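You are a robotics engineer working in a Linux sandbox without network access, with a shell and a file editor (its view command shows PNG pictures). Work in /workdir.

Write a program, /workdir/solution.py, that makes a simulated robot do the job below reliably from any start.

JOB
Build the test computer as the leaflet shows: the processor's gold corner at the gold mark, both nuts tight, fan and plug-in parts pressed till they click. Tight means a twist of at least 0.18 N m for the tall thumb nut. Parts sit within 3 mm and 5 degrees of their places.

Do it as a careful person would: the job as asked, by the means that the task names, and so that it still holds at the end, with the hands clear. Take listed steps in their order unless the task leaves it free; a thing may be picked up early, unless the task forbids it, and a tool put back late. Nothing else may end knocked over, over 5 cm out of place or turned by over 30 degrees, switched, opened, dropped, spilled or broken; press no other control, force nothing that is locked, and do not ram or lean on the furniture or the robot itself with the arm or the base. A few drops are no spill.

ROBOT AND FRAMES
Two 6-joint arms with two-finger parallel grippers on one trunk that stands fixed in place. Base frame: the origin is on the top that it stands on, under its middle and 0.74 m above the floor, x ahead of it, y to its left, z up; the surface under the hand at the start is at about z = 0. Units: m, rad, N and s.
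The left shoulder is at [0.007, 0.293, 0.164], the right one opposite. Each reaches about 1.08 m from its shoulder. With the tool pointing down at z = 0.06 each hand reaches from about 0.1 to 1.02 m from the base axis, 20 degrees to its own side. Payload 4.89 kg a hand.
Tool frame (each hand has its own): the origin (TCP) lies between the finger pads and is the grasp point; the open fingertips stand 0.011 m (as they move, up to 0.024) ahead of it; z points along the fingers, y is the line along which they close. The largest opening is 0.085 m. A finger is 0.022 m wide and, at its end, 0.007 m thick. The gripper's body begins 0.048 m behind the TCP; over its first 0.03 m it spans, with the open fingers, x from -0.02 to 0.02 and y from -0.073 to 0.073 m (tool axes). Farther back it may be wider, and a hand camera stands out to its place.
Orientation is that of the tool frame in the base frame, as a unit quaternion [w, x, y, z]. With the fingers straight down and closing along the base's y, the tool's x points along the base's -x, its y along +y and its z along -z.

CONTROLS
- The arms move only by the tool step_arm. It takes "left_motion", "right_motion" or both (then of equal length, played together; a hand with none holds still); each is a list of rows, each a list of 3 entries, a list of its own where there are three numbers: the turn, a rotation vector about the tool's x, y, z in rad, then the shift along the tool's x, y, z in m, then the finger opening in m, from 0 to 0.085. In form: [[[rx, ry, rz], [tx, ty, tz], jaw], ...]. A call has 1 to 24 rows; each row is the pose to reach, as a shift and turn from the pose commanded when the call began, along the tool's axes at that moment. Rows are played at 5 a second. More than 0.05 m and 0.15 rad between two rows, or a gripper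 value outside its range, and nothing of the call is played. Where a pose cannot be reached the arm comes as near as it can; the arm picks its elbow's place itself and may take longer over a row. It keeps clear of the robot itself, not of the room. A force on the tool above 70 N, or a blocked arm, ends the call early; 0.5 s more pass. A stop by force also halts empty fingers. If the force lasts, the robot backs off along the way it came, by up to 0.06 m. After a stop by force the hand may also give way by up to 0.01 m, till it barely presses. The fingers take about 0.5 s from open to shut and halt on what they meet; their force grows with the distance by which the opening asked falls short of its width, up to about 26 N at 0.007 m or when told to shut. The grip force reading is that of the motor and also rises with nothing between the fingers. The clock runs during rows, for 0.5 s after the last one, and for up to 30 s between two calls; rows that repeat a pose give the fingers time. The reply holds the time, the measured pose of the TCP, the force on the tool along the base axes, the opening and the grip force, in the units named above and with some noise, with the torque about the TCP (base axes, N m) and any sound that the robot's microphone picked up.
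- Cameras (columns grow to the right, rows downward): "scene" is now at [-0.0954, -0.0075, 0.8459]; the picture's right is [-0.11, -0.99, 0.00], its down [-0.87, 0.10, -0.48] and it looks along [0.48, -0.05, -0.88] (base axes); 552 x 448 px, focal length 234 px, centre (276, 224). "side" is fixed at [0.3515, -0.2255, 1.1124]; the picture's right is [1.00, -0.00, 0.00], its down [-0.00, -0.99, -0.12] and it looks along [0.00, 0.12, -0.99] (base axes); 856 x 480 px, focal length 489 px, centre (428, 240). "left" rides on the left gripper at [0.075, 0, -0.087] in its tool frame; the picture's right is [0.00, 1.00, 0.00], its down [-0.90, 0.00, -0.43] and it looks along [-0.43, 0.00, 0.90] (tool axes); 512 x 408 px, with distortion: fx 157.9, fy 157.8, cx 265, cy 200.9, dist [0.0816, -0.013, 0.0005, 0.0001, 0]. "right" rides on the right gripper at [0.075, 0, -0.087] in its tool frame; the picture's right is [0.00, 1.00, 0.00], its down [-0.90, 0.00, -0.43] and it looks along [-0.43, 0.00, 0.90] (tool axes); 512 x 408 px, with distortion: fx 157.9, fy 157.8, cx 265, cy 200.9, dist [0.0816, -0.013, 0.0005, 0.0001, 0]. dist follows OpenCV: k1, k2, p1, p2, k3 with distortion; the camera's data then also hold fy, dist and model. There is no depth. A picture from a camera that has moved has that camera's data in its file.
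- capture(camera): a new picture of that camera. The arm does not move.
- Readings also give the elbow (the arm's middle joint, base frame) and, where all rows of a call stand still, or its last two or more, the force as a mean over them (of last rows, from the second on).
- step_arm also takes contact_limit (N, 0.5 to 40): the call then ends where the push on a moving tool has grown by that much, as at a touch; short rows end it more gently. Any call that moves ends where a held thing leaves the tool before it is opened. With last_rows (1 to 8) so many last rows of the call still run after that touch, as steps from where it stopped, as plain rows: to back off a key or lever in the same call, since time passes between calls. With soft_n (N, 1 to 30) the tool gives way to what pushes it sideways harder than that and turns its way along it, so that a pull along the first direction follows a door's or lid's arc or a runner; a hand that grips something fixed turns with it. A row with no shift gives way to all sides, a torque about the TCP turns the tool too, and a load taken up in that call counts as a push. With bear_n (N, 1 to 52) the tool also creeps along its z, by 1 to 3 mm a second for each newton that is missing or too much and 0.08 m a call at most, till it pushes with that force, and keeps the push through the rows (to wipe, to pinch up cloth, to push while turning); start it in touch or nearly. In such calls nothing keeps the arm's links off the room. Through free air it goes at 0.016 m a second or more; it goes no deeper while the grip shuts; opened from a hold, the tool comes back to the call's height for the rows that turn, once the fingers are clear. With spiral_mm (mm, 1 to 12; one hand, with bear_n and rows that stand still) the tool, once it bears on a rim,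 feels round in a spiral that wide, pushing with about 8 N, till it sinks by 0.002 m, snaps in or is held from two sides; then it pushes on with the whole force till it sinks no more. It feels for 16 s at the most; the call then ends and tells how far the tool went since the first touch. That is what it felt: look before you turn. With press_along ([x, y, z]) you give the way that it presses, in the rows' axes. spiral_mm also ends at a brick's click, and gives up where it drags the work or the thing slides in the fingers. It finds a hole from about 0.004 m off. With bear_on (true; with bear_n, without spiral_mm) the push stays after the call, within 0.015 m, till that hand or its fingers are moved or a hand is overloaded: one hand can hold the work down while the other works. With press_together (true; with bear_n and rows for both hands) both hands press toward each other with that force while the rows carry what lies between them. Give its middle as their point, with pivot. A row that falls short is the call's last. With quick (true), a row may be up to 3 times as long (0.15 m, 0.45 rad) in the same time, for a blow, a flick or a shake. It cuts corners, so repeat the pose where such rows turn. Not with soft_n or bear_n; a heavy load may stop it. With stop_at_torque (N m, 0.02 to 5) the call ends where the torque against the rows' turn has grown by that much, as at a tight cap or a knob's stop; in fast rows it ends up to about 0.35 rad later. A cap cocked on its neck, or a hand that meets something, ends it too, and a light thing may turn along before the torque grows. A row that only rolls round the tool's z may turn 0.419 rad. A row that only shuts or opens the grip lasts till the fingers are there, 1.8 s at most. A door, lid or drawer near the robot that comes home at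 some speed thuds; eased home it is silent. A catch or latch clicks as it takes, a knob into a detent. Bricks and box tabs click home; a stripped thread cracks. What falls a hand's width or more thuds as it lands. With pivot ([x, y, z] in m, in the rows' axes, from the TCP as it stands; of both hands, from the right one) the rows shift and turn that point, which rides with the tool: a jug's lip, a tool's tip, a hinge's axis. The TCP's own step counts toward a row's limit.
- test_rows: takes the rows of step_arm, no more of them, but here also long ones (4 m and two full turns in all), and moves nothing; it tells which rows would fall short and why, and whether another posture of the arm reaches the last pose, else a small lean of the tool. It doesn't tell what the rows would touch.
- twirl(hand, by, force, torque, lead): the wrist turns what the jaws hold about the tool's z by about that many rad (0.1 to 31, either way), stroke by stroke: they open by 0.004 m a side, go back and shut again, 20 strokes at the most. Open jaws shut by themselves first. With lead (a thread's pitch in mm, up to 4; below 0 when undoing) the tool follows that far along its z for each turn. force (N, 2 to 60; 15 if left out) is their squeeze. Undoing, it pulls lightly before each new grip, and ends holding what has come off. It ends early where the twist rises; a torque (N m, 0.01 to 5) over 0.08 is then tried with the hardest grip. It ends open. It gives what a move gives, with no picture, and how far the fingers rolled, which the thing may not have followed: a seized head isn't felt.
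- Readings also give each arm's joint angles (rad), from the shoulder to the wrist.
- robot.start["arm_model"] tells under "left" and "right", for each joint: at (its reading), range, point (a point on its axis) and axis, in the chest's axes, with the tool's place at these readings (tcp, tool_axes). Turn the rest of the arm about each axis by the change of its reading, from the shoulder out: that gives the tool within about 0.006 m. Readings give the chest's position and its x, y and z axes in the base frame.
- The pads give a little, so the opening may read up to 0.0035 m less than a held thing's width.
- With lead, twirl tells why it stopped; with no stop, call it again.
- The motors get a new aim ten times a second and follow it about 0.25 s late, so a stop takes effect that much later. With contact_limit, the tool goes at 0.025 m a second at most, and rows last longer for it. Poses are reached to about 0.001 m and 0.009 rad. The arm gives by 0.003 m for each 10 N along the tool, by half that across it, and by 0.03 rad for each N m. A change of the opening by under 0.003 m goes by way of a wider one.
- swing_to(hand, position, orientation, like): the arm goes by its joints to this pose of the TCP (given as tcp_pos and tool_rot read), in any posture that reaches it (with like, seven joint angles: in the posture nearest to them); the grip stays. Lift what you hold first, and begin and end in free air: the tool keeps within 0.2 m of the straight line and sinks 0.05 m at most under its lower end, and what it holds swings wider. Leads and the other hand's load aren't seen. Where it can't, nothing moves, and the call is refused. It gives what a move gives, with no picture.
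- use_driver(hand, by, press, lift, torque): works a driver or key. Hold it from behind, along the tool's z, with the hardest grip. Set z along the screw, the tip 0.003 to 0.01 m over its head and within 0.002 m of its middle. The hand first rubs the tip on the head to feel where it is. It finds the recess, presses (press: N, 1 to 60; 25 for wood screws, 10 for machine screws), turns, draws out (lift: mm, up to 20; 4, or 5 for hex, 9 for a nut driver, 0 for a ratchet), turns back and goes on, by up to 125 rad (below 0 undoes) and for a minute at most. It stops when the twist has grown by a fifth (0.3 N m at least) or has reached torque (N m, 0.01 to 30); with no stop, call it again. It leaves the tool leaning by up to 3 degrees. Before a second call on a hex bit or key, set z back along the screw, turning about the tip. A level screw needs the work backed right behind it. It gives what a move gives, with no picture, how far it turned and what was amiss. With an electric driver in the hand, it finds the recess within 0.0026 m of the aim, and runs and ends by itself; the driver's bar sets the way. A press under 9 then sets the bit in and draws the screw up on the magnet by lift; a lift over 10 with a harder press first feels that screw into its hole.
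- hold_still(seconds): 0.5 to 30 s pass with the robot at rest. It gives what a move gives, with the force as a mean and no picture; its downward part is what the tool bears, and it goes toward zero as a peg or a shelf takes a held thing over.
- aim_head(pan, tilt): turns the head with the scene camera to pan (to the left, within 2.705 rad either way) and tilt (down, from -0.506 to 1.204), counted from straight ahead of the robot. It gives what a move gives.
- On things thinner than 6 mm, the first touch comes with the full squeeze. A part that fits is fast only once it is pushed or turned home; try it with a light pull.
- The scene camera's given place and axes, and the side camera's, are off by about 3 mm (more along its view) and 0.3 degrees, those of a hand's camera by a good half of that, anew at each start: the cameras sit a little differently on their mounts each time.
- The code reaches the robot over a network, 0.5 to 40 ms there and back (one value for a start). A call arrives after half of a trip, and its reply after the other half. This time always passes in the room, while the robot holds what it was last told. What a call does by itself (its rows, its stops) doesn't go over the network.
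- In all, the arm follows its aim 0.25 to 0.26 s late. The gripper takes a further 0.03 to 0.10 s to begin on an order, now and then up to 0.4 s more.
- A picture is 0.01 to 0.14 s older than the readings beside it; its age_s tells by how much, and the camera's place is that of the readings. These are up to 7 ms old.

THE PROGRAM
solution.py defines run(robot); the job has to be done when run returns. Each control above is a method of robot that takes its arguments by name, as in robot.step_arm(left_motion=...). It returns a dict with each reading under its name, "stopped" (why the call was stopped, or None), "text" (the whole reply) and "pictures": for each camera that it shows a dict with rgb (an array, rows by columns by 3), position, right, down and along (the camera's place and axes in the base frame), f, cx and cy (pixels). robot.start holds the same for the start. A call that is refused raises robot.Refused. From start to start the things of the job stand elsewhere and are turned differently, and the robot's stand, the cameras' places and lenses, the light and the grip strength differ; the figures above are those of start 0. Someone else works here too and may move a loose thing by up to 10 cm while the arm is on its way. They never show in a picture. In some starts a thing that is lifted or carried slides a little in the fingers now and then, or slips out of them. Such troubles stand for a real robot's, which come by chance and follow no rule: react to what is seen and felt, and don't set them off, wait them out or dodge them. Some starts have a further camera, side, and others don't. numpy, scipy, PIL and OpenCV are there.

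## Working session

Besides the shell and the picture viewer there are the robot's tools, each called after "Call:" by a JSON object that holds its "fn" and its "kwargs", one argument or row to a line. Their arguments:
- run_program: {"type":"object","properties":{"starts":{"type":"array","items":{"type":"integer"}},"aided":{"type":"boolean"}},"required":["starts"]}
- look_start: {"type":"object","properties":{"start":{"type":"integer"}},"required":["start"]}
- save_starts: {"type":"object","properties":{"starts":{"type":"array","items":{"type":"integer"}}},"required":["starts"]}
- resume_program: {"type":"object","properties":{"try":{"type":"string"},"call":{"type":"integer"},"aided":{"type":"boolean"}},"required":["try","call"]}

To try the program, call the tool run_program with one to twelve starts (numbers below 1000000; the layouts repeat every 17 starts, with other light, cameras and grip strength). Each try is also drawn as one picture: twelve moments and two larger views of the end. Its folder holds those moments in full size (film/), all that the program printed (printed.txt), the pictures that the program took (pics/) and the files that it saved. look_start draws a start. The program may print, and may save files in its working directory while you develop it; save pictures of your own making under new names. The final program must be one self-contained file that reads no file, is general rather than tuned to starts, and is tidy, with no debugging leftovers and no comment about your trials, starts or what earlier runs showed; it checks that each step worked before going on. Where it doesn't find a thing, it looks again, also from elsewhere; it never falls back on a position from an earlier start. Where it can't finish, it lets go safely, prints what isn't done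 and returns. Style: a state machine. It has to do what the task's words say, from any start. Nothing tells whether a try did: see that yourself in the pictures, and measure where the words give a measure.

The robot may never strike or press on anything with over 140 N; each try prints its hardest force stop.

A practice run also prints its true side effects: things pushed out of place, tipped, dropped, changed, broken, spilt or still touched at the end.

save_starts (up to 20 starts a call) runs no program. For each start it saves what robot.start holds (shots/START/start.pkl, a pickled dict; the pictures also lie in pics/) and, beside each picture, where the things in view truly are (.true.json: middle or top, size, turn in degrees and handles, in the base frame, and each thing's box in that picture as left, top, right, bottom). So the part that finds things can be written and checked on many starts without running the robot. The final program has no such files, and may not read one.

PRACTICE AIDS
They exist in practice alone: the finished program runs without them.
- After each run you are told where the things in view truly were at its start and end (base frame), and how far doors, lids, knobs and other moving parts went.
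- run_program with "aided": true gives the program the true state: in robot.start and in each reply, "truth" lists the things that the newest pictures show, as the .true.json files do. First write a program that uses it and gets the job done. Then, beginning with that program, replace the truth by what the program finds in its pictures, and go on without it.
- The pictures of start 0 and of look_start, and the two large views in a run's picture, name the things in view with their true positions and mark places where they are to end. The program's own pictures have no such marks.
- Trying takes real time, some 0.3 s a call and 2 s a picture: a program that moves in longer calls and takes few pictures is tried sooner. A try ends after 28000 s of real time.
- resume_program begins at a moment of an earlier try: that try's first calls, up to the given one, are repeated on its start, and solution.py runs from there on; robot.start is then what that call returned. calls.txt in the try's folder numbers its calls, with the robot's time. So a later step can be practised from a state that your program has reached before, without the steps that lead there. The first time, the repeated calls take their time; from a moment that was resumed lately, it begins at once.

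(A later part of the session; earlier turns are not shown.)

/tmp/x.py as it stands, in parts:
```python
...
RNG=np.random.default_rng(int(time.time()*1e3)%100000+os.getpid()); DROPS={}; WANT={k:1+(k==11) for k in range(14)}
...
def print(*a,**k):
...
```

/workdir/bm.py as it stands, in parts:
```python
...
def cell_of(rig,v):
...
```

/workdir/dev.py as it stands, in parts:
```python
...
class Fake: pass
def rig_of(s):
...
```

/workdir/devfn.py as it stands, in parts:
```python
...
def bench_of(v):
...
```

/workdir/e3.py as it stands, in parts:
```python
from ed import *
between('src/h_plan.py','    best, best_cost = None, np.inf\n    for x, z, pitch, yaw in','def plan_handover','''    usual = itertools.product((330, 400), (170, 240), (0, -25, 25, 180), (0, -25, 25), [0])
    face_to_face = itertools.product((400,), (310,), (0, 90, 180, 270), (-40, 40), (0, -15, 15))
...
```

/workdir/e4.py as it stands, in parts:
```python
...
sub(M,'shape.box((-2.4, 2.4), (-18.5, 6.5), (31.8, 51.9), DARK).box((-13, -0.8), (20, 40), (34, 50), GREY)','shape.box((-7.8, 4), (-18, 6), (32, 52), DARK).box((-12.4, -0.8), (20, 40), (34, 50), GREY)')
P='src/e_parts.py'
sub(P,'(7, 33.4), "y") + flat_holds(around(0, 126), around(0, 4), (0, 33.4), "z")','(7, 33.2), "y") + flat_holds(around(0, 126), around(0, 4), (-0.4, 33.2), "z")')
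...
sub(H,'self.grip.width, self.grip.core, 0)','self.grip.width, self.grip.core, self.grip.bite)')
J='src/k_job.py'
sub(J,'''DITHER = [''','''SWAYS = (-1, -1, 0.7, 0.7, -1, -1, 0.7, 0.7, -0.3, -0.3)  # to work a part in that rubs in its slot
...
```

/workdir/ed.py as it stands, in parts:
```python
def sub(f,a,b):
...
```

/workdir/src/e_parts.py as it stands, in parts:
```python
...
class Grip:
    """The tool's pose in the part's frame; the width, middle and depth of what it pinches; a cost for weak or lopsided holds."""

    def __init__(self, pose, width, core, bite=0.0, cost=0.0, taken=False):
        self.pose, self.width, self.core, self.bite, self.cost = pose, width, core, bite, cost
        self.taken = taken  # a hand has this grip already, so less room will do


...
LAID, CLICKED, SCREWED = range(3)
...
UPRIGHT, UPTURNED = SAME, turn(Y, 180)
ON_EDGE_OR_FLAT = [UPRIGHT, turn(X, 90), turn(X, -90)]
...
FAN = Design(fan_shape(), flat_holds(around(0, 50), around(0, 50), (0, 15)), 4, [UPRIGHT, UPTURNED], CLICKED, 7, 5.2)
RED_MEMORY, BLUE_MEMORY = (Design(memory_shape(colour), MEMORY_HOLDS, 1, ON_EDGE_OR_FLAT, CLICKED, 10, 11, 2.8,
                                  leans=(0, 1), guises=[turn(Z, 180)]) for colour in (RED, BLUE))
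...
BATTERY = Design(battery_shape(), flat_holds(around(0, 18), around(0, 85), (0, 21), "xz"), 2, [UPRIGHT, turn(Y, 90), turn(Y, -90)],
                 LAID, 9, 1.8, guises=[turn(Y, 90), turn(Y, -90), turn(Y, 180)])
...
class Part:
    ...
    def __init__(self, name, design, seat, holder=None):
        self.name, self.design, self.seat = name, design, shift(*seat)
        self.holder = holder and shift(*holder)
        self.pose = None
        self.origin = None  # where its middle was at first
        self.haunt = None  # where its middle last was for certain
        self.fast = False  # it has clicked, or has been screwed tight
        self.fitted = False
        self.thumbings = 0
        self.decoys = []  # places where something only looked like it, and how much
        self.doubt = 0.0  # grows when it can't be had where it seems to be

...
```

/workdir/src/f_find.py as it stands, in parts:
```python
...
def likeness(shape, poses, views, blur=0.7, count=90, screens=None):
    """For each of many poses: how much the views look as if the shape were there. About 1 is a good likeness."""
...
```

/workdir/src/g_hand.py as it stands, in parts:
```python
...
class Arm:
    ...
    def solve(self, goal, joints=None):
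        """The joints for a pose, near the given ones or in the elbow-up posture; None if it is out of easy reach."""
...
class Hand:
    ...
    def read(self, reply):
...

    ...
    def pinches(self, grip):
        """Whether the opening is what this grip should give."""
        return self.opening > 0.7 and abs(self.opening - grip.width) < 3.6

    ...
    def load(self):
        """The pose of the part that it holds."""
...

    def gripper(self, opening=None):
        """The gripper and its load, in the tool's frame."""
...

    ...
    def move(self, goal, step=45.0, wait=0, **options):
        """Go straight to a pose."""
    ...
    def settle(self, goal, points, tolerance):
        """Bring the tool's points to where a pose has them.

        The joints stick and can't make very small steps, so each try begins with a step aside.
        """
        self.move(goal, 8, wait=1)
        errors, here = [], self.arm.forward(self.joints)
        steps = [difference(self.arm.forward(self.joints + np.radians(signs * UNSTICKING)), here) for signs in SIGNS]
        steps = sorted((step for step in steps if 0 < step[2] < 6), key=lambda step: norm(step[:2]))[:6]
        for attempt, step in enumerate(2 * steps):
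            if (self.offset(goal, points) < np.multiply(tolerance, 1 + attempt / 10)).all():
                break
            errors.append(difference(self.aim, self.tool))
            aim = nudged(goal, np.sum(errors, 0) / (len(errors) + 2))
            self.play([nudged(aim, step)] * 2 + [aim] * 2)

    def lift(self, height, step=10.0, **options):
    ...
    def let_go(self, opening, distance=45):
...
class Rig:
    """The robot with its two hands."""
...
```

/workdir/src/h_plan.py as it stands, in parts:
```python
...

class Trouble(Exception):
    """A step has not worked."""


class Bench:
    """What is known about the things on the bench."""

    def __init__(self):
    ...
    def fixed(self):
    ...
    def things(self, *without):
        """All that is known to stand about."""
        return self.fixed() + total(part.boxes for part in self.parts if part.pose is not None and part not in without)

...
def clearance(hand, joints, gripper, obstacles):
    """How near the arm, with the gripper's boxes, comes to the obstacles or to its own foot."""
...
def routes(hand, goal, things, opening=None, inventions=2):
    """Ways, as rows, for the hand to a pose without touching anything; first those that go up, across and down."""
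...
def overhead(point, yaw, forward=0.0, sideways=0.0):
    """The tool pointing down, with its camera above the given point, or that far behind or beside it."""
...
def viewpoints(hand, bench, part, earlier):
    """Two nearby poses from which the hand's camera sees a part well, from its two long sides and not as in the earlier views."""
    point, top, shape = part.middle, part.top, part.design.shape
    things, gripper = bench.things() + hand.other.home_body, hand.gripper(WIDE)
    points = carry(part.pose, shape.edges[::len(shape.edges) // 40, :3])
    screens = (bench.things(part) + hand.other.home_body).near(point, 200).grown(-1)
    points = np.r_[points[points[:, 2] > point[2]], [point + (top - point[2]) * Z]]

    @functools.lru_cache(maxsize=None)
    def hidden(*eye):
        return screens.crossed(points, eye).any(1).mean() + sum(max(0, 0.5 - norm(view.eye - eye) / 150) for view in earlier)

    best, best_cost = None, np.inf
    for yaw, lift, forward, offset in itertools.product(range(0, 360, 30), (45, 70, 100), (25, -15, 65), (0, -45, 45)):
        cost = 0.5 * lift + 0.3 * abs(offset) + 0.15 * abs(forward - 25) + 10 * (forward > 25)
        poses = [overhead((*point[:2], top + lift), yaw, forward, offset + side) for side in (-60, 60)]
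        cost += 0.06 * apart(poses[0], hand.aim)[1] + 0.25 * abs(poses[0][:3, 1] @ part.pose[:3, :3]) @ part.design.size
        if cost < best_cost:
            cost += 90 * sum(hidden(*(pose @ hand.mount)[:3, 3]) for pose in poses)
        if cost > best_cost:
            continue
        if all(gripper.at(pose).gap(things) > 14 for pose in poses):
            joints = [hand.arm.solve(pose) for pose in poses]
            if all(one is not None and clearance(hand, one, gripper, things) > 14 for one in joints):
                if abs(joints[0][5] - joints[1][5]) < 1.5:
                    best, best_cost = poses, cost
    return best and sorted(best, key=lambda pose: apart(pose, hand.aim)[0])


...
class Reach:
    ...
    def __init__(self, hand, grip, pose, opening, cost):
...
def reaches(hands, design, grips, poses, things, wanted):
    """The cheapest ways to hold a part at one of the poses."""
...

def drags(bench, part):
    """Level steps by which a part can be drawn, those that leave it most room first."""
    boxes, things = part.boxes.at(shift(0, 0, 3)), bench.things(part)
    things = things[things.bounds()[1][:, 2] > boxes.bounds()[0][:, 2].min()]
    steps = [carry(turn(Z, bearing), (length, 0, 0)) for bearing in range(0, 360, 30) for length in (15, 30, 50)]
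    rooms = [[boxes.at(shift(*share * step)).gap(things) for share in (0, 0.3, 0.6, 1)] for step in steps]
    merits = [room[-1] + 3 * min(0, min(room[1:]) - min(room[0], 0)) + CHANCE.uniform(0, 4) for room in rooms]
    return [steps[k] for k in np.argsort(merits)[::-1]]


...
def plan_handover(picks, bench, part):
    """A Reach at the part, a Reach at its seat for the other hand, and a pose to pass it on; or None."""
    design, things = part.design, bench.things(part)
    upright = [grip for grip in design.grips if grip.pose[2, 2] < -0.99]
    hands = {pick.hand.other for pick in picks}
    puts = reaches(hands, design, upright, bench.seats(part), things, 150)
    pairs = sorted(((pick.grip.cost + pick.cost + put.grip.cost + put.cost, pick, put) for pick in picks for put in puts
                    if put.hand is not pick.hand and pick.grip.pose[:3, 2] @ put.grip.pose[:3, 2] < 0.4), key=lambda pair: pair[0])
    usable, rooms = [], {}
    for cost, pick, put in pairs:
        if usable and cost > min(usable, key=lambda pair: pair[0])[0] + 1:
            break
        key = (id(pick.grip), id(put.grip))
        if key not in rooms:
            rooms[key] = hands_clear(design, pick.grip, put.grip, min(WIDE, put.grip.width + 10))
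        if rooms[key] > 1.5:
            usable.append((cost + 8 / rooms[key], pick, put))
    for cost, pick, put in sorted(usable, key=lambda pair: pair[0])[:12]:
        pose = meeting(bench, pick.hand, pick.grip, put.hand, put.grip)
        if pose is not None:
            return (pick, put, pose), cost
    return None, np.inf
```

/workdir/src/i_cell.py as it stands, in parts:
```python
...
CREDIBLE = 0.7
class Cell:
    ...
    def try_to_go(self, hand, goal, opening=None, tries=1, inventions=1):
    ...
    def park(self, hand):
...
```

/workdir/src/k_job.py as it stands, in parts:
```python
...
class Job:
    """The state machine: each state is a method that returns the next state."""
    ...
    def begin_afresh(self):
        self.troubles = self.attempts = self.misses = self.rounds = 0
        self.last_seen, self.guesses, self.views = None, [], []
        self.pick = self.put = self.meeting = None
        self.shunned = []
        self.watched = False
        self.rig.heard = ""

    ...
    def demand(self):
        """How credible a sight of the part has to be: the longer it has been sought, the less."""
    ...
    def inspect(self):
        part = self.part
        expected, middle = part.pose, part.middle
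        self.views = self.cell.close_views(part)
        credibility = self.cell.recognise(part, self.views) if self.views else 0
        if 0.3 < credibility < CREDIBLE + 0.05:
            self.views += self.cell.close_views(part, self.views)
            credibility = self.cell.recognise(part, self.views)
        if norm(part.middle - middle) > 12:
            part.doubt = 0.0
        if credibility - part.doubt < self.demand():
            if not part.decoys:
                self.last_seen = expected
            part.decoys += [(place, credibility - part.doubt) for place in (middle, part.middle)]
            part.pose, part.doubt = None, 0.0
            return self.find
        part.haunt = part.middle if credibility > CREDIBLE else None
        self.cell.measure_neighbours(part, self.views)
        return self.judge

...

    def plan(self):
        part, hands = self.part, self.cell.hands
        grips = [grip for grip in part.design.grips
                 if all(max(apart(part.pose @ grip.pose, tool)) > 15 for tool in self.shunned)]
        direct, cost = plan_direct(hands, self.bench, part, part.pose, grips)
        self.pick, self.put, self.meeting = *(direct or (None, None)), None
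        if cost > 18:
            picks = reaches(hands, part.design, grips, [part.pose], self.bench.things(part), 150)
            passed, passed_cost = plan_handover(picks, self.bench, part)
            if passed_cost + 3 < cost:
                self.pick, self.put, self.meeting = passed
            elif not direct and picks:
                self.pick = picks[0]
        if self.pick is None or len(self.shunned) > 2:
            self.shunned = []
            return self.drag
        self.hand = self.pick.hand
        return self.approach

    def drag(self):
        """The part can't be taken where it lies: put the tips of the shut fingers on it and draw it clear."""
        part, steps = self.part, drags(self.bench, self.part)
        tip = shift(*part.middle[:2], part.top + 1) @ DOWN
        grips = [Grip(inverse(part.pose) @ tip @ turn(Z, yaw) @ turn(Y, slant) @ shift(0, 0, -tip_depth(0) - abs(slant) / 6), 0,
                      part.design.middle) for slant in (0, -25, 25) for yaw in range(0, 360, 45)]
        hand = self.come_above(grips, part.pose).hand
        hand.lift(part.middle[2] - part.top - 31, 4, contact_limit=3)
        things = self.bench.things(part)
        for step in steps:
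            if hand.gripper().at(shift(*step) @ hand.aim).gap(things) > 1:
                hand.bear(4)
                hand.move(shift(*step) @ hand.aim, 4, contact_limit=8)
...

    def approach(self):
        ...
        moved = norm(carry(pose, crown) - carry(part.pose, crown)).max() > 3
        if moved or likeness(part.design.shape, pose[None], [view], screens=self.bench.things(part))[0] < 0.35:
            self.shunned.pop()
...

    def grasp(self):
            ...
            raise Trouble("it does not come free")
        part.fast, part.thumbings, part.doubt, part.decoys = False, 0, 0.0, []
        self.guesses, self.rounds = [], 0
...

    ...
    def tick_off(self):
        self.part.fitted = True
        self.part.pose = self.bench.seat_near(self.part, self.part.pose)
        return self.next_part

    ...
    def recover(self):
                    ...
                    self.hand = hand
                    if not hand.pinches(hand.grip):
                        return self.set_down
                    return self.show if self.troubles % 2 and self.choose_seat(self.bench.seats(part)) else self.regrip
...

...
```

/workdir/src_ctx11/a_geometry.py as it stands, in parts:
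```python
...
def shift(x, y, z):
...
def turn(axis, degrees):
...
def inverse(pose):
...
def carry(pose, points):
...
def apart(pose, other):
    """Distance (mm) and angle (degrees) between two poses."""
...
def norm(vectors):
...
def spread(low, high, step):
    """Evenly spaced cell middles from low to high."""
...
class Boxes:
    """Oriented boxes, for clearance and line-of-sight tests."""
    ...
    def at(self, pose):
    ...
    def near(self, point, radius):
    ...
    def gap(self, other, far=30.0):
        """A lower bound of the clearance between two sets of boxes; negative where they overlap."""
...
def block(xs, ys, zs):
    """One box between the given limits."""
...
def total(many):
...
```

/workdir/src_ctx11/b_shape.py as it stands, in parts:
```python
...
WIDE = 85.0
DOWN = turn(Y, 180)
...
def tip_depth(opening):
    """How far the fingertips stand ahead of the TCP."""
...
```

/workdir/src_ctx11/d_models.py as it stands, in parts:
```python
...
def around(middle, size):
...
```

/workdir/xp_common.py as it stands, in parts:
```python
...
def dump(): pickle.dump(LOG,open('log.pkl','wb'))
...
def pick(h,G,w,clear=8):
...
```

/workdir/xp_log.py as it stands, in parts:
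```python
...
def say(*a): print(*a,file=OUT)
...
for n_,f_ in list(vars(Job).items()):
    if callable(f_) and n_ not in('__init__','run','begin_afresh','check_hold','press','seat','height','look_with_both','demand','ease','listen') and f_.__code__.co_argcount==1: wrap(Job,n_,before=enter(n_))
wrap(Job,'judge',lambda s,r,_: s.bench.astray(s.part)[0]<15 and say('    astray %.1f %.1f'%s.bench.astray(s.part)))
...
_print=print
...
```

View /workdir/v/a.png

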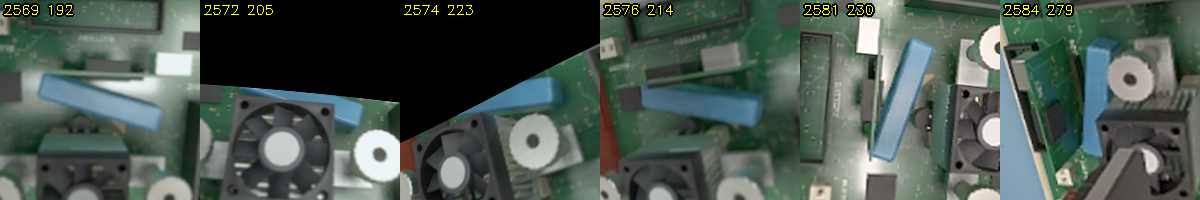

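```bash
cd /workdir && export OMP_NUM_THREADS=1 OPENBLAS_NUM_THREADS=1; sed -n 2424,2427p runs/024_start23/calls.txt | cut -c1-400;  sed -n 9,92p src/g_hand.py; cat > a1.py <<'E'
exec(open('/workdir/bm.py').read().split("if __name__")[0])
V,rig,d=load('b23')
W=[v for v in V if v.tag=='find battery' and v.log['n']<2424]; cell=cell_of(rig,W[0]); b=cell.bench; p=b.parts[12]
for h in rig.hands: h.tool=h.aim=h.home; h.joints=h.home_joints; h.opening=80
for P in ((96,-319,9),(101,-314,34),(97,-320,14),(104,-297,25),(110,-293,9),(100,-230,9),(60,-190,9),(100,300,9)):
    p.pose=shift(*P)@turn(Z,12)@turn(Y,90)@shift(*-p.design.middle)
    for h in rig.hands:
        t=time.time(); r=viewpoints(h,b,p,[]); print(P,h.side,r and [(T[:3,3].round(0),T[:2,0].round(1), next(routes(h,T,b.things(),WIDE,1),None) is not None) for T in r],'%.1f'%(time.time()-t))
    print('   pick',[(w.hand.side,w.tool[:3,2].round(1)) for w in reaches(rig.hands,p.design,p.design.grips,[p.pose],b.things(p),1)[:1]])
E
python3 a1.py
```

```text
2424 3885.4 s capture
2425 3890.9 s step_arm
2426 3891.6 s step_arm
2427 3897.7 s step_arm
OUT_OF_REACH = "out of reach"
SIGNS = np.array(list(itertools.product((-1, 1), repeat=6)))


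class Arm:
    """The kinematics of one arm."""

    def __init__(self, model, chest):
        self.moving = [k for k, axis in enumerate(model["axis"]) if any(axis)]
        self.rest = np.array(model["at"])[self.moving]
        self.limits = np.array(model["range"])[self.moving]
        self.points = carry(chest, 1000 * np.array(model["point"])[self.moving])
        self.axes = unit(np.array(model["axis"])[self.moving] @ chest[:3, :3].T)
        tool_axes = Rotation.from_matrix(np.array(model["tool_axes"]).T).as_matrix()
        self.tool = chest @ frame(tool_axes, 1000 * np.array(model["tcp"]))

        foot, shoulder, elbow, wrist, middle, flange = self.points
        across, along = unit(shoulder - foot), self.tool[:3, 2]
        hinge = flange - 100 * along
        # Foot, shoulder, upper arm, elbow, forearm, its end and three wrist housings, each with the last joint that moves it.
        links = [(0, foot - 164 * Z, foot + 70 * Z, 62, across), (0, foot, shoulder + 65 * across, 58, Z),
                 (1, shoulder, elbow + 131 * across, 48, across), (2, elbow - 35 * across, elbow + 195 * across, 55, elbow - wrist),
                 (2, elbow, wrist, 44, across), (2, wrist - 62 * across, wrist + 50 * across, 62, elbow - wrist),
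                 (3, wrist, middle, 42, self.axes[4]),
                 (3, middle + 0.55 * (middle - hinge), hinge, 40, across), (4, hinge - 55 * along, flange, 40, self.axes[4])]
        self.link_joints = [link[0] for link in links]
        self.link_boxes = total(beam(start, end, half, half, y_hint=hint) for _, start, end, half, hint in links)

    def motions(self, joints):
        """How the part of the arm beyond each joint has moved from the rest pose."""
        poses = [SAME]
        for angle, point, axis in zip(joints - self.rest, self.points, self.axes):
            rot = cv2.Rodrigues(angle * axis)[0]
            poses.append(poses[-1] @ frame(rot, point - rot @ point))
        return np.array(poses[1:])

    def forward(self, joints):
        return self.motions(joints)[-1] @ self.tool

    def links(self, joints):
        return self.link_boxes.at(self.motions(joints)[self.link_joints])

    def allows(self, joints):
        inside = (joints > self.limits[:, 0] + 0.08).all() and (joints < self.limits[:, 1] - 0.08).all()
        return inside and 0.4 < joints[2] < 2.69 and 0.4 < joints[4] < np.pi - 0.4

    def solve(self, goal, joints=None):
        """The joints for a pose, near the given ones or in the elbow-up posture; None if it is out of easy reach."""
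        afresh = joints is None
        if afresh:
            x, y, _ = goal[:3, 3] - 240 * goal[:3, 2] - self.points[0]
            if np.hypot(x, y) < 150:
                return None
            joints = np.array([self.axes[0, 2] * np.arctan2(y, x) - np.arcsin(134 / np.hypot(x, y)), 0.2, 1.9, 2.1, 1.57, 0])
            joints[5] = (self.axes[5] @ self.tool[:3, 2]) * np.radians(untwist(inverse(self.forward(joints)) @ goal)[5])
        for _ in range(30):
            motions = self.motions(joints)
            tool = motions[-1] @ self.tool
            error = np.r_[(goal[:3, 3] - tool[:3, 3]) / 300, cv2.Rodrigues(goal[:3, :3] @ tool[:3, :3].T)[0].ravel()]
            if norm(error) < 1e-3:
                if afresh:
                    joints[5] = (joints[5] + np.pi) % (2 * np.pi) - np.pi
                return joints if self.allows(joints) else None
            axes = np.einsum("nij,nj->ni", motions[:, :3, :3], self.axes)
            points = np.einsum("nij,nj->ni", motions[:, :3, :3], self.points) + motions[:, :3, 3]
            slopes = np.c_[np.cross(axes, tool[:3, 3] - points) / 300, axes].T
            step = np.linalg.solve(slopes.T @ slopes + 1e-4 * np.eye(len(joints)), slopes.T @ error)
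            joints = joints + step * min(1, 0.5 / abs(step).max())
        return None

    def swing(self, start, end, step=46.0):
        """Rows, as joints, that turn all joints evenly from start to end."""
        probes = [self.forward(start + (end - start) * share) for share in np.linspace(0, 1, 7)]
        distance, angle = np.max([apart(one, two) for one, two in zip(probes, probes[1:])], 0)
        count = int(np.ceil(6 * max(distance / step, angle / 8.2, 0.1)))
        return [start + (end - start) * k / count for k in range(1, count + 1)]

    def line(self, start, goal):
        """The joints along a straight line from a posture to a pose, or None."""
        path, tool = [start], self.forward(start)
        for pose in straight(tool, goal, 35) if apart(tool, goal)[0] > 8 else []:
            path.append(self.solve(pose, path[-1]))
            if path[-1] is None:
                return None
(96, -319, 9) left None 0.6
(96, -319, 9) right None 1.1
   pick [('right', array([ 0.1, -0.7, -0.7]))]
(101, -314, 34) left None 0.5
(101, -314, 34) right None 1.2
   pick [('right', array([ 0.1, -0.7, -0.7]))]
(97, -320, 14) left None 0.4
(97, -320, 14) right None 0.7
   pick [('right', array([ 0.1, -0.7, -0.7]))]
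(104, -297, 25) left None 0.5
(104, -297, 25) right [(array([ 240., -272.,  134.]), array([-0.5, -0.9]), True), (array([ 136., -212.,  134.]), array([-0.5, -0.9]), True)] 0.7
   pick [('right', array([ 0.1, -0.7, -0.7]))]
(110, -293, 9) left None 0.4
(110, -293, 9) right [(array([ 207., -245.,   88.]), array([-0.5, -0.9]), True), (array([ 103., -185.,   88.]), array([-0.5, -0.9]), True)] 0.4
   pick [('right', array([ 0.1, -0.7, -0.7]))]
(100, -230, 9) left None 0.3
(100, -230, 9) right [(array([ 160., -140.,   63.]), array([-0., -1.]), True), (array([  40., -140.,   63.]), array([-0., -1.]), True)] 0.3
   pick [('right', array([ 0.1, -0.3, -0.9]))]
(60, -190, 9) left None 0.3
(60, -190, 9) right [(array([ 120., -140.,   63.]), array([-0., -1.]), True), (array([   0., -140.,   63.]), array([-0., -1.]), True)] 0.2
   pick [('right', array([ 0.1, -0.3, -0.9]))]
(100, 300, 9) left [(array([197., 252., 118.]), array([-0.5,  0.9]), True), (array([ 93., 192., 118.]), array([-0.5,  0.9]), True)] 0.7
(100, 300, 9) right None 0.2
   pick [('left', array([-0.1,  0.7, -0.7]))]
```

```bash
cd /workdir && grep -n -o -E '^.{75}|force on the tool passed.{150}' runs/024_start33/detail.txt | grep -B1 'passed' | cut -c1-250; grep -n -A26 '^def tip_depth' src/*.py | cut -d- -f3- | cut -c1-200; grep -n -A14 '^def hand_boxes' src/*.py | cut -d- -f3- | cut -c1-200;  grep -n 'def \|^class ' src/a_geometry.py | cut -c1-110; cat xp6.py
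```

```text
src/b_shape.py:163:def tip_depth(opening):
    """How far the fingertips stand ahead of the TCP."""
    return np.sqrt(57.5 ** 2 - (37 - (WIDE - opening) / 2) ** 2) - 33


def fingers(opening):
    """The pads and their backs."""
    tip, half = tip_depth(opening), opening / 2
    one = (block((-11, 11), (half, half + 7.2), (tip - 38, tip)) + block((-8, 8), (half + 7, half + 11.6), (tip - 9, tip - 3.3))
           + block((-8, 8), (half + 7, half + 13.1), (tip - 40, tip - 7.3)))
    return one + one.at(turn(Z, 180))


def fingertips(opening):
    return np.array([(11 * i, opening / 2 * j, tip_depth(opening)) for i in (-1, 1) for j in (-1, 1)])


def knuckles(opening):
    tip, half = tip_depth(opening), opening / 2
    swing = np.arcsin(37 / 57.5) - np.arcsin((37 - (WIDE - opening) / 2) / 57.5)
    elbow = np.array([0, 30.6 + 31.8 * np.cos(swing - 0.13), -83.5 + 31.8 * np.sin(swing - 0.13)])
    inner, outer = np.array([0, half + 7.7, tip - 44.5]), np.array([0, half + 25.7, tip - 51])
    one = (beam((0, 13.2, -77.5), inner, 6, 17.5, -3, X) + beam(elbow, outer, 6, 13.5, 5, X)
           + beam(inner, outer, 7.5, 10, 6, X) + beam((0, 30.6, -83.5), elbow, 7, 13.5, 6, X))
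    return one + one.at(turn(Z, 180))


src/b_shape.py:191:def hand_boxes(opening):
    return fingers(opening) + knuckles(opening) + PALM + CAMERA_BODY
17:def frame(rot=None, at=(0, 0, 0)):
25:def shift(x, y, z):
29:def turn(axis, degrees):
33:def twist(six):
38:def untwist(pose):
42:def inverse(pose):
46:def carry(pose, points):
50:def raised(pose, height):
54:def nudged(pose, six):
60:def difference(pose, other):
65:def apart(pose, other):
71:def norm(vectors):
75:def unit(vectors):
80:def axes_from(z_axis, y_hint):
85:def spread(low, high, step):
91:class Boxes:
94:    def __init__(self, poses=(), halves=()):
98:    def __add__(self, other):
101:    def __len__(self):
104:    def __getitem__(self, which):
107:    def at(self, pose):
110:    def grown(self, margin):
113:    def bounds(self):
117:    def near(self, point, radius):
120:    def local(self, points):
123:    def distances(self, points):
128:    def crossed(self, points, eye):
137:    def corners(self):
141:    def gap(self, other, far=30.0):
157:def block(xs, ys, zs):
163:def beam(start, end, half_x, half_y, extra=0.0, y_hint=None):
171:def rod(start, end, radius):
177:def total(many):

# experiment: skip some parts
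SKIP=%s
_survey=Job.survey
def survey(self):
    r=_survey(self)
    for k in SKIP: self.bench.parts[k].fitted=True
    _mb=Bench.move_board
    def mb(b,board):
        keep=[(b.parts[k],b.parts[k].pose) for k in SKIP]; _mb(b,board)
        for p,T in keep: p.pose=T
    Bench.move_board=mb
    _sr=Bench.sits_right
    Bench.sits_right=lambda b,p: b.parts.index(p) in SKIP or _sr(b,p)
    return r
Job.survey=survey
```

```bash
cd /workdir && export OMP_NUM_THREADS=1 OPENBLAS_NUM_THREADS=1; sed -n '756p;840p' runs/024_start33/detail.txt | cut -c1-420; cp -r src src_ctx12; python3 - <<'E'
from ed import *
sub('src/g_hand.py',"""        self.move(goal, 8, wait=1)
        errors, here""","""        if self.move(goal, 8, wait=1):
            raise Trouble(f"the {self.side} hand does not get to its place")
        errors, here""")
sub('src/h_plan.py','''class Trouble(Exception):
    """A step has not worked."""


''','')
sub('src/g_hand.py','''class Arm:
''','''class Trouble(Exception):
    """A step has not worked."""


class Arm:
''')
sub('src/k_job.py',"""        if moved or likeness(part.design.shape, pose[None], [view], screens=self.bench.things(part))[0] < 0.35:""",
"""        if moved or not part.doubt and likeness(part.design.shape, pose[None], [view], screens=self.bench.things(part))[0] < 0.35:""")
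# suspects
sub('src/e_parts.py',"""        self.doubt = 0.0  # grows""","""        self.suspects = Boxes()  # where it may be after all, so that the arms keep away
        self.doubt = 0.0  # grows""")
sub('src/h_plan.py',"""        return self.fixed() + total(part.boxes for part in self.parts if part.pose is not None and part not in without)""",
"""        parts = [part for part in self.parts if part not in without]
        return self.fixed() + total(part.suspects + (Boxes() if part.pose is None else part.boxes) for part in parts)""")
sub('src/k_job.py',"""            part.decoys += [(place, credibility - part.doubt) for place in (middle, part.middle)]
""","""            part.decoys += [(place, credibility - part.doubt) for place in (middle, part.middle)]
            if credibility > 0.4:
                part.suspects += part.boxes
""")
sub('src/k_job.py',"if self.views else 0\n","if self.views else 0.41\n")
sub('src/k_job.py',"if 0.3 < credibility < CREDIBLE + 0.05:","if self.views and 0.3 < credibility < CREDIBLE + 0.05:")
sub('src/k_job.py',"""        if credibility - part.doubt < self.demand():""","""        if credibility - part.doubt < self.demand() or not self.views:""")
sub('src/k_job.py',"""part.fast, part.thumbings, part.doubt, part.decoys = False, 0, 0.0, []""","""part.fast, part.thumbings, part.doubt, part.decoys, part.suspects = False, 0, 0.0, [], Boxes()""")
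sub('src/k_job.py',"""        self.part.fitted = True
""","""        self.part.fitted, self.part.suspects = True, Boxes()
""")
# viewpoints
between('src/h_plan.py',"    for yaw, lift, forward, offset in itertools.product(range(0, 360, 30), (45, 70, 100)","        cost += 0.06 * apart(poses[0]",
"""    for slant, yaw, lift, forward, offset in itertools.product((0, 35, -25), range(0, 360, 30), (45, 70, 100), (25, -15, 65), (0, -45, 45)):
        cost = 3 * abs(slant) + 0.5 * lift + 0.3 * abs(offset) + 0.15 * abs(forward - 25) + 10 * (forward > 25)
        if cost > best_cost:
            continue
        stance = shift(*point[:2], top) @ turn(Z, yaw) @ turn(Y, slant)
        poses = [stance @ overhead((0, 0, lift), 0, forward, offset + side) for side in (-60, 60)]
""")
sub('src/h_plan.py',"""    upright = [grip for grip in design.grips if grip.pose[2, 2] < -0.99]
""","""    upright = [grip for grip in design.grips if grip.pose[2, 2] < -0.99 or grip in design.special]
""")
sub('src/e_parts.py',"MEMORY_HOLDS, 1, ON_EDGE_OR_FLAT, CLICKED","MEMORY_HOLDS, 1, ON_EDGE_OR_FLAT + [UPTURNED], CLICKED")
# pluck
sub('src/e_parts.py',"""    def __init__(self, pose, width, core, bite=0.0, cost=0.0, taken=False):
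        self.pose, self.width, self.core, self.bite, self.cost = pose, width, core, bite, cost
""","""    def __init__(self, pose, width, core, bite=0.0, cost=0.0, taken=False, rough=False):
        self.pose, self.width, self.core, self.bite, self.cost = pose, width, core, bite, cost
        self.rough = rough  # not on two flat faces: the part may turn as the fingers shut
""")
sub('src/g_hand.py',"return self.opening > 0.7 and abs(self.opening - grip.width) < 3.6","return self.opening > 0.7 and (grip.rough or abs(self.opening - grip.width) < 3.6)")
sub('src/h_plan.py','''def drags(bench, part):''','''def rough_grips(bench, part):
    """Pinches, from above, of whatever stands out of a part that lies wedged; the likeliest to hold first."""
    boxes, things, grips = part.boxes, bench.things(part).near(part.middle, 150), []
    points = np.concatenate([carry(pose, list(itertools.product(*(spread(-half, half, 1.5) for half in halves))))
                             for pose, halves in zip(boxes.poses, boxes.halves)])
    x, y, _ = part.pose[:3, np.argmax(part.design.size * norm(part.pose[:2, :3].T))]
    for yaw, roll in itertools.product((0, 90), (0, -15, 15, -30, 30)):
        facing = shift(*part.middle) @ turn(Z, np.degrees(np.arctan2(y, x)) + yaw) @ turn(X, roll) @ DOWN
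        local = carry(inverse(facing), points)
        for offset, depth in itertools.product(spread(*np.percentile(local[:, 0], (5, 95)), 10), (2.5, 4, 6, 9, 13)):
            strip = local[abs(local[:, 0] - offset) < 11]
            reach = strip[:, 2].min() + depth
            sides = strip[strip[:, 2] < reach, 1]
            width = round(np.ptp(sides) + 2, 1)
            tips = facing @ shift(offset, sides.min() + np.ptp(sides) / 2, reach)
            between = block(around(0, 22), around(0, width), (-20, tip_depth(0) - tip_depth(width))).at(tips)
            if width < WIDE - 6 and between.gap(things) > 0:
                cost = 30 / depth + 0.06 * abs(offset) + 0.1 * abs(roll)
                grips += [Grip(inverse(part.pose) @ tips @ shift(0, 0, -tip_depth(width)) @ turn(Z, flip), width, part.design.middle,
                               depth, cost, rough=True) for flip in (0, 180)]
    return sorted(grips, key=lambda grip: grip.cost)


def drags(bench, part):''')
sub('src/h_plan.py',"for length in (15, 30, 50)]","for length in (15, 30, 55, 90)]")
sub('src/k_job.py',"""        if self.pick is None or len(self.shunned) > 2:
            self.shunned = []
            return self.drag
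        self.hand = self.pick.hand
        return self.approach
""","""        if self.pick is None or len(self.shunned) > 2:
            return self.pluck
        self.hand = self.pick.hand
        return self.approach

    def pluck(self):
        \"\"\"No proper grip can be had where the part lies: take it anyhow, to put it on a clear spot.\"\"\"
        part = self.part
        ways = reaches(self.cell.hands, part.design, self.untried(rough_grips(self.bench, part)), [part.pose], self.bench.things(part), 1)
        self.plucked = bool(ways) and not self.plucked
        if not self.plucked:
            self.shunned = []
            return self.drag
        self.pick, self.put, self.hand = ways[0], None, ways[0].hand
        return self.approach
""")
sub('src/k_job.py',"""        grips = [grip for grip in part.design.grips
                 if all(max(apart(part.pose @ grip.pose, tool)) > 15 for tool in self.shunned)]
""","""        grips = self.untried(part.design.grips)
""")
sub('src/k_job.py',"""    def plan(self):
""","""    def untried(self, grips):
        return [grip for grip in grips if all(max(apart(self.part.pose @ grip.pose, tool)) > 15 for tool in self.shunned)]

    def plan(self):
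""")
sub('src/k_job.py',"        self.watched = False\n        self.rig.heard","        self.watched = self.plucked = False\n        self.rig.heard")
sub('src/k_job.py',"""            if hand.gripper().at(shift(*step) @ hand.aim).gap(things) > 1:""","""            if all(hand.gripper().at(shift(*share * step) @ hand.aim).gap(things) > 0.5 for share in (0.3, 0.6, 1)):""")
sub('src/k_job.py',"""                    if not hand.pinches(hand.grip):
                        return self.set_down""","""                    if hand.grip.rough or not hand.pinches(hand.grip):
                        return self.set_down""")
sub('src/k_job.py',"'resume'","'resume'") if 0 else None
E
sed -i "s/'ease','listen')/'ease','listen','untried')/" xp_log.py
cat > a1.py <<'E'
exec(open('/workdir/bm.py').read().split("if __name__")[0])
import os
def bench_at(run,n):
    d=pickle.load(open(f'runs/{run}/log.pkl','rb')); r=Fake(); r.start=d['start']; rig=Rig(r); out=[]
    for m in n:
        v=Fake(); v.log=next(l for l in d['log'] if l['n']>=m); out.append(v.log['bench'])
    return rig,out
C=[]
for run,ns,ks in (('024_start17',(1215,),(9,)),('024_start23',(1586,1638),(8,9)),('024_start33',(603,),(6,)),('024_start27',(103,),(0,))):
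    rig,bs=bench_at(run,ns); C+=[(run,rig,b,k) for b,k in zip(bs,ks)]
pickle.dump([(run,b,k) for run,rig,b,k in C],open('wedged.pkl','wb'))
E
python3 a1.py; cat > a2.py <<'E'
exec(open('/workdir/bm.py').read().split("if __name__")[0])
rig=rig_of(0)
for h in rig.hands: h.tool=h.aim=h.home; h.joints=h.home_joints; h.opening=80
def desc(w):
    if w is None: return '-'
    g=w.grip; return '%s w%.0f o%.0f b%.1f c%.1f+%.1f tip%s z%s y%s'%(w.hand.side[0],g.width,w.opening,g.bite,g.cost,w.cost,carry(w.tool,[0,0,tip_depth(g.width)]).round(0),w.tool[:3,2].round(1),w.tool[:3,1].round(1))
for run,s,k in pickle.load(open('wedged.pkl','rb')):
    v=Fake(); v.log={'bench':s}; b=bench_of(v); p=b.parts[k]; t=time.time()
    if k:
        G=rough_grips(b,p); t1=time.time()-t; W=reaches(rig.hands,p.design,G,[p.pose],b.things(p),3)
        print(run,p.name,p.middle,'tilt %.0f'%np.degrees(np.arccos(p.pose[2,2])),len(G),'%.1f %.1f'%(t1,time.time()-t),*['\n   '+desc(w) for w in W[:3]])
    else:
        picks=reaches(rig.hands,p.design,p.design.grips,[p.pose],b.things(p),150); r,c=plan_handover(picks,b,p); print(len(picks),c,r and (desc(r[0]),desc(r[1])),time.time()-t)
b.parts[12].pose=shift(96,-319,9)@turn(Z,12)@turn(Y,90)@shift(*-BATTERY.middle); t=time.time(); print([T[:3,3] for T in viewpoints(rig.right,b,b.parts[12],[])],time.time()-t)
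E
python3 a2.py
```

```text
     #800 r t1423 [ 336.2 -253.6   38.5] F [-0.3 -0.4  0.4]  o0.0 ['stopped in row 2 (right hand): the force on the tool passed its limit at 70 N (the readings are from after the stop); the commanded pose is now the measured one']
     #849 r t1529 [ 338.9 -246.4   40.3] F [-1.1 -0.9  3.3]  o0.0 ['stopped in row 9 (right hand): the force on the tool passed its limit at 70 N (the readings are from after the stop); the commanded pose is now the measured one']
024_start17 memory module 4 [ 342.94 -341.27   23.05] tilt 137 590 0.1 0.3 
   r w13 o29 b9.0 c3.6+2.0 tip[ 338. -347.   26.] z[ 0. -0. -1.] y[-0.  1.  0.] 
   r w13 o29 b9.0 c3.6+2.0 tip[ 348. -347.   26.] z[ 0. -0. -1.] y[-0.  1.  0.] 
   r w13 o29 b9.0 c3.6+2.3 tip[ 338. -347.   26.] z[ 0. -0. -1.] y[ 0. -1. -0.]
024_start23 memory module 3 [ 327.7  -348.61   26.34] tilt 65 466 0.1 0.3 
   r w23 o39 b9.0 c3.6+2.1 tip[ 333. -354.   26.] z[ 0. -0. -1.] y[0. 1. 0.] 
   r w23 o39 b9.0 c3.6+2.1 tip[ 323. -353.   26.] z[ 0. -0. -1.] y[0. 1. 0.] 
   r w23 o39 b9.0 c3.6+2.3 tip[ 323. -353.   26.] z[ 0. -0. -1.] y[-0. -1. -0.]
024_start23 memory module 4 [ 331.91 -401.02   26.96] tilt 84 434 0.2 0.4 
   r w34 o50 b6.0 c5.3+2.4 tip[ 337. -401.   25.] z[ 0. -0. -1.] y[-0.  1.  0.] 
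   r w34 o50 b6.0 c5.3+2.6 tip[ 337. -401.   25.] z[ 0. -0. -1.] y[ 0. -1. -0.] 
   r w34 o50 b6.0 c5.9+2.4 tip[ 346. -401.   25.] z[ 0. -0. -1.] y[-0.  1.  0.]
024_start33 memory module 1 [ 347.58 -240.55   16.13] tilt 63 500 0.1 1.3 
   r w15 o21 b6.0 c5.3+5.2 tip[ 343. -232.   19.] z[ 0. -0. -1.] y[0. 1. 0.] 
   r w15 o18 b6.0 c5.3+5.2 tip[ 352. -232.   19.] z[ 0. -0. -1.] y[0. 1. 0.] 
   r w15 o21 b6.0 c5.3+5.5 tip[ 343. -232.   19.] z[ 0. -0. -1.] y[-0. -1. -0.]
20 24.615564459511585 ('r w38 o54 b1.8 c12.0+3.3 tip[ 458. -409.    2.] z[-0.  0. -1.] y[ 1.  0. -0.]', 'l w38 o54 b0.0 c1.0+6.9 tip[257.  43.  32.] z[-0.7 -0.  -0.7] y[-0.  1. -0.]') 1.3702809810638428
[array([ 164.96, -319.55,   48.73]), array([  61.04, -259.55,   48.73])] 1.3767554759979248<string>:343: RuntimeWarning: invalid value encountered in sqrt
```

```bash
cd /workdir && export OMP_NUM_THREADS=1 OPENBLAS_NUM_THREADS=1; python3 - <<'E'
from ed import *
sub('src/h_plan.py',"width = round(np.ptp(sides) + 2, 1)","width = min(WIDE, round(np.ptp(sides) + 2, 1))")
E
cat > xp_wedge.py <<'E'

# ======== experiment: parts are put into awkward poses ========
DONE=set(); RNG=np.random.default_rng(int(time.time()*1e3)%100000+os.getpid())
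_co=Job.carry_over
def carry_over(self):
    p,h,b=self.part,self.hand,self.bench; k=b.parts.index(p)
    if k in DONE or k not in(0,6,7,8,9): return _co(self)
    DONE.add(k); self.cell.park(h.other)
    if k==0:
        opts=[shift(*carry(b.kit,(x,y,z)))@turn(Z,a)@turn(Y,t)@shift(*-p.design.middle) for z in (38,48,60) for x,y in((120,80),(130,20),(-140,150)) for t in(100,-100) for a in range(0,360,45)]
        opts=[T@s for T in opts for s in [turn(Z,a) for a in (0,90,180,270)]]
    else:
        y,t={6:(-156,-50),7:(-212,45),8:(-248,-45),9:(-290,45)}[k]
        opts=[b.kit@shift(-15+RNG.uniform(-8,8),y,z)@turn(Z,RNG.uniform(-2,2))@turn(X,t*s)@shift(*-p.design.middle) for z in (32,40,50,60,70) for s in (1,-1)]
    for T in opts:
        tool=T@inverse(h.carried); j=h.arm.solve(tool)
        if j is not None and clearance(h,j,h.gripper(h.opening+12),b.things())>1.5 and self.cell.try_to_go(h,tool): break
    else: say('   NOPLACE'); return _co(self)
    say('   INJECT',p.name,carry(inverse(b.kit)@h.load,p.design.middle).round(0)); last=h.load; h.let_go(h.opening+12); h.lift(60); self.last_seen=last
    return self.find
carry_over.__name__='carry_over'; Job.carry_over=carry_over
_gu=Job.give_up
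def give_up2(self):
    _gu(self); say('   GIVEUP',self.part.name); _print('GIVEUP',self.part.name); self.part.fitted=True; self.reviews=9
    if self.part.pose is None: self.part.pose=shift(2000,0,0)
    for h in self.cell.hands: h.part=None
    return self.next_part
Job.give_up=give_up2
E
sed 's/%s/[1,2,3,4,5,10,11,12,13]/' xp6.py > /tmp/x.py; sh mk.sh /tmp/x.py xp_wedge.py; cat /tmp/x.py xp_wedge.py > xtmp.py; grep -n "xtmp\|environ" fake.py | head -5; X=xtmp.py timeout 300 python3 fake.py 0 2>&1 | head -20 | cut -c1-200
```

```text
51:if os.environ.get('X'): exec(open('/workdir/'+os.environ['X']).read())
The test computer is built.
0 sim 339 pics 96 cpu 28
```

Call:
{"fn": "run_program", "kwargs": {
  "starts": [34,19],
  "aided": true
}}

```text
start 34: the program ran to its end; ended at 1013 s after 566 calls; force stops 0; side effects: none; picture: runs/025_start34/film.png
truly, at the start (base frame, m): salvaged processor middle [0.265, 0.105, 0.02], turned -90.0 degrees; copper block middle [0.265, 0.175, 0.022], turned -90.0 degrees; finned cooler middle [0.176, -0.074, 0.019], turned -108.0 degrees; backup battery middle [0.356, -0.438, 0.019], turned -13.0 degrees; tall thumb nut middle [0.386, 0.081, 0.027], turned -56.0 degrees; tall thumb nut middle [0.467, 0.146, 0.027], turned 149.0 degrees; cooling fan middle [0.367, 0.185, 0.021], turned -54.0 degrees; memory module middle [0.315, -0.314, 0.025], turned -90.0 degrees; memory module middle [0.315, -0.274, 0.025], turned -90.0 degrees; memory module middle [0.315, -0.354, 0.025], turned -90.0 degrees; memory module middle [0.315, -0.394, 0.025], turned -90.0 degrees; network card middle [0.573, -0.41, 0.006], turned 25.0 degrees; buzzer middle [0.182, 0.061, 0.008], turned 117.0 degrees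; disk drive middle [0.45, 0.24, 0.058], turned -90.0 degrees; leaflet middle [0.65, -0.057, 0.133], turned -91.0 degrees; computer kitting board middle [0.375, -0.085, 0.016], turned -90.0 degrees
truly, at the end (base frame, m): salvaged processor middle [0.365, -0.057, 0.028], turned 0.0 degrees; copper block middle [0.265, 0.175, 0.022], turned -90.0 degrees; finned cooler middle [0.176, -0.074, 0.019], turned -108.0 degrees; backup battery middle [0.356, -0.438, 0.019], turned -13.0 degrees; tall thumb nut middle [0.386, 0.081, 0.027], turned -56.0 degrees; tall thumb nut middle [0.467, 0.146, 0.027], turned 149.0 degrees; cooling fan middle [0.368, 0.185, 0.021], turned -53.0 degrees; memory module middle [0.308, -0.249, 0.011], turned -113.0 degrees; memory module middle [0.332, -0.163, 0.039], turned -90.0 degrees; memory module middle [0.315, -0.331, 0.021], turned -90.0 degrees; memory module middle [0.332, -0.203, 0.039], turned -90.0 degrees; network card middle [0.573, -0.41, 0.006], turned 25.0 degrees; buzzer middle [0.182, 0.061, 0.008], turned 117.0 degrees; disk drive middle [0.45, 0.24, 0.058], turned -90.0 degrees; scrap tray middle [0.245, 0.595, 0.013], turned -92.0 degrees; red thumb nut middle [0.375, 0.672, 0.083], turned -90.0 degrees
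memory module 1: the fingers did not close on it as they should
GIVEUP memory module 1
GIVEUP memory module 3
memory module 4: the fingers did not close on it as they should
memory module 4: the right hand was stopped on its way
The test computer is built.

start 19: the program ran to its end; ended at 1528 s after 929 calls; force stops 0; side effects: none; picture: runs/025_start19/film.png
truly, at the start (base frame, m): salvaged processor middle [0.165, 0.105, 0.02], turned -90.0 degrees; copper block middle [0.165, 0.175, 0.022], turned -90.0 degrees; finned cooler middle [0.24, 0.14, 0.037], turned -90.0 degrees; backup battery middle [0.369, -0.217, 0.019], turned 96.0 degrees; tall thumb nut middle [0.343, 0.115, 0.027], turned 103.0 degrees; tall thumb nut middle [0.315, 0.165, 0.027], turned 90.0 degrees; cooling fan middle [0.189, 0.269, 0.022], turned 55.0 degrees; memory module middle [0.215, -0.314, 0.025], turned -90.0 degrees; memory module middle [0.215, -0.274, 0.025], turned -90.0 degrees; memory module middle [0.215, -0.354, 0.025], turned -90.0 degrees; memory module middle [0.215, -0.394, 0.025], turned -90.0 degrees; network card middle [0.387, -0.394, 0.014], turned 95.0 degrees; buzzer middle [0.086, -0.033, 0.009], turned 40.0 degrees; disk drive middle [0.35, 0.24, 0.058], turned -90.0 degrees; leaflet middle [0.577, -0.083, 0.133], turned -90.0 degrees; computer kitting board middle [0.275, -0.085, 0.016], turned -90.0 degrees
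truly, at the end (base frame, m): salvaged processor middle [0.265, -0.057, 0.028], turned 90.0 degrees; copper block middle [0.165, 0.175, 0.022], turned -90.0 degrees; finned cooler middle [0.24, 0.14, 0.037], turned -90.0 degrees; backup battery middle [0.369, -0.217, 0.019], turned 96.0 degrees; tall thumb nut middle [0.343, 0.115, 0.027], turned 103.0 degrees; tall thumb nut middle [0.315, 0.165, 0.027], turned 90.0 degrees; cooling fan middle [0.189, 0.27, 0.022], turned 53.0 degrees; memory module middle [0.213, -0.243, 0.011], turned -108.0 degrees; memory module middle [0.232, -0.164, 0.039], turned -90.0 degrees; memory module middle [0.201, -0.333, 0.02], turned -90.0 degrees; memory module middle [0.208, -0.373, 0.02], turned -90.0 degrees; network card middle [0.387, -0.394, 0.014], turned 95.0 degrees; buzzer middle [0.086, -0.033, 0.009], turned 40.0 degrees; disk drive middle [0.35, 0.24, 0.058], turned -90.0 degrees; red thumb nut middle [0.275, 0.672, 0.083], turned -90.0 degrees; computer kitting board middle [0.275, -0.085, 0.016], turned -90.0 degrees
GIVEUP memory module 1
memory module 2: the fingers did not close on it as they should
memory module 2: the fingers did not close on it as they should
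memory module 2: the fingers did not close on it as they should
memory module 2: the fingers did not close on it as they should
memory module 2: the right hand was stopped on its way
memory module 3: it is no longer as it was
memory module 3: it has slipped in the fingers, or out of them
memory module 3: there is no room above it
memory module 3: there is no room above it
GIVEUP memory module 3
memory module 4: the fingers did not close on it as they should
memory module 4: the fingers did not close on it as they should
memory module 4: the fingers did not close on it as they should
memory module 4: the fingers did not close on it as they should
memory module 4: the fingers did not close on it as they should
memory module 4: the fingers did not close on it as they should
GIVEUP memory module 4
The test computer is built.
```

```bash
cd /workdir; f(){ W=140 sh lg.sh "$@" | grep -v '^ #' | grep -v '^judge' | grep -v '^inspect' | grep -v '^recover'; }; f 025_start34 'INJECT processor' 'INJECT memory module 1' | head -20; echo;  f 025_start34 'INJECT memory module 1' 'GIVEUP' | head -42
```

```text
 INJECT processor [120 80 37]
find processor #57 t111
 guesses processor [443 6 13] [328 3 28] [395 -113 32] [327 -62 27]
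 cred 1.26 doubt 0.00 [443 5.7 13.7] tilt 169 e-t[0 -0.3 -0.3] y-126 t170
 l w38 o48 c9.8+4.5 tip[0 -8 0] z[0 -0.3 0.9] y[-1 0 0] -> r w38 o54 c1.0+6.9 tip[-8 0 6] z[-0.7 0 -0.7] y[0 1 0] PASS
hand_over processor #82 t159
 load True [-0.3 -0.2 -0.1 -0.6 0.4 0.2] [1.42, 0.34] e-t[-0.1 -0.7 0.3] y-77 t108
show processor #93 t176
 load True [0 0.2 0.1 -1.3 -0.1 -0.2] [1.28, 0.50] e-t[0.1 0 -0.4] y-1 t2
insert processor #102 t192
check processor #109 t202
 measure processor 1.10 [-0.1 0.2 -0.2 0 0 0.1] [1.07, 0.69] tilt 0 e-t[-0.1 0.6 0.2] y0 t0
 measure processor 1.10 [0.1 0.1 -0.2 2.3 1.5 -1.5] [1.08, 0.69] tilt 0 e-t[-0.1 0.6 0.2] y0 t0
 seated processor cred 1.18 [-0.1 0.2 -0.2 0 0 0.1] e-t[-0.1 0.6 0.2] y0 t0
tick_off processor #111 t202
 cred 1.15 doubt 0.00 [315.1 -313.4 24.9] tilt 0 e-t[0.1 0.6 -0.1] y-90 t2
 r w6 o22 c2.3+2.2 tip[0 0 16] z[0 0 -1] y[0 1 0] -> r w6 o22 c2.3+1.9 tip[0 0 16] z[0 0 -1] y[0 1 0]
show memory module 1 #124 t224

 INJECT memory module 1 [-12 -155 30]
find memory module 1 #128 t232
 guesses memory module 1 [318 -230 18] [297 -230 19] [335 -231 17]
 cred 1.17 doubt 0.00 [317.8 -235.6 15] tilt 70 e-t[-0.2 0.4 0] y-90 t67
 - -> -
pluck memory module 1 #140 t249
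!! memory module 1: the fingers did not close on it as they should
 cred 1.15 doubt 0.15 [307.8 -248.6 11] tilt 90 e-t[-0.2 0.4 -0] y-113 t90
 - -> -
pluck memory module 1 #155 t276
drag memory module 1 #155 t276
 cred 1.34 doubt 0.00 [307.9 -248.6 10.4] tilt 90 e-t[-0.1 0.4 -0.6] y-113 t90
 - -> -
pluck memory module 1 #165 t298
drag memory module 1 #165 t298
 cred 1.41 doubt 0.00 [307.9 -248.6 10.3] tilt 90 e-t[-0.1 0.4 -0.7] y-113 t90
 - -> -
pluck memory module 1 #175 t318
drag memory module 1 #175 t318
 cred 1.42 doubt 0.00 [307.9 -248.5 10.7] tilt 90 e-t[-0.1 0.5 -0.3] y-113 t90
 - -> -
pluck memory module 1 #185 t338
drag memory module 1 #185 t338
 cred 1.40 doubt 0.00 [307.8 -248.5 10.4] tilt 90 e-t[-0.2 0.5 -0.6] y-113 t90
 - -> -
pluck memory module 1 #195 t358
drag memory module 1 #195 t358
 cred 0.92 doubt 0.00 [292.2 -248.7 10.7] tilt 90
 - -> -
pluck memory module 1 #205 t380
drag memory module 1 #205 t380
 cred 1.19 doubt 0.00 [308.1 -248.7 10.7] tilt 90 e-t[0.1 0.3 -0.3] y-113 t90
 - -> -
pluck memory module 1 #215 t401
drag memory module 1 #215 t401
 cred 1.40 doubt 0.00 [308 -248.4 10.8] tilt 90 e-t[0 0.6 -0.2] y-113 t90
 - -> -
pluck memory module 1 #225 t421
drag memory module 1 #225 t421
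 cred 1.41 doubt 0.00 [308.1 -248.6 10.9] tilt 90 e-t[0.1 0.4 -0.1] y-113 t90
 - -> -
pluck memory module 1 #235 t441
```

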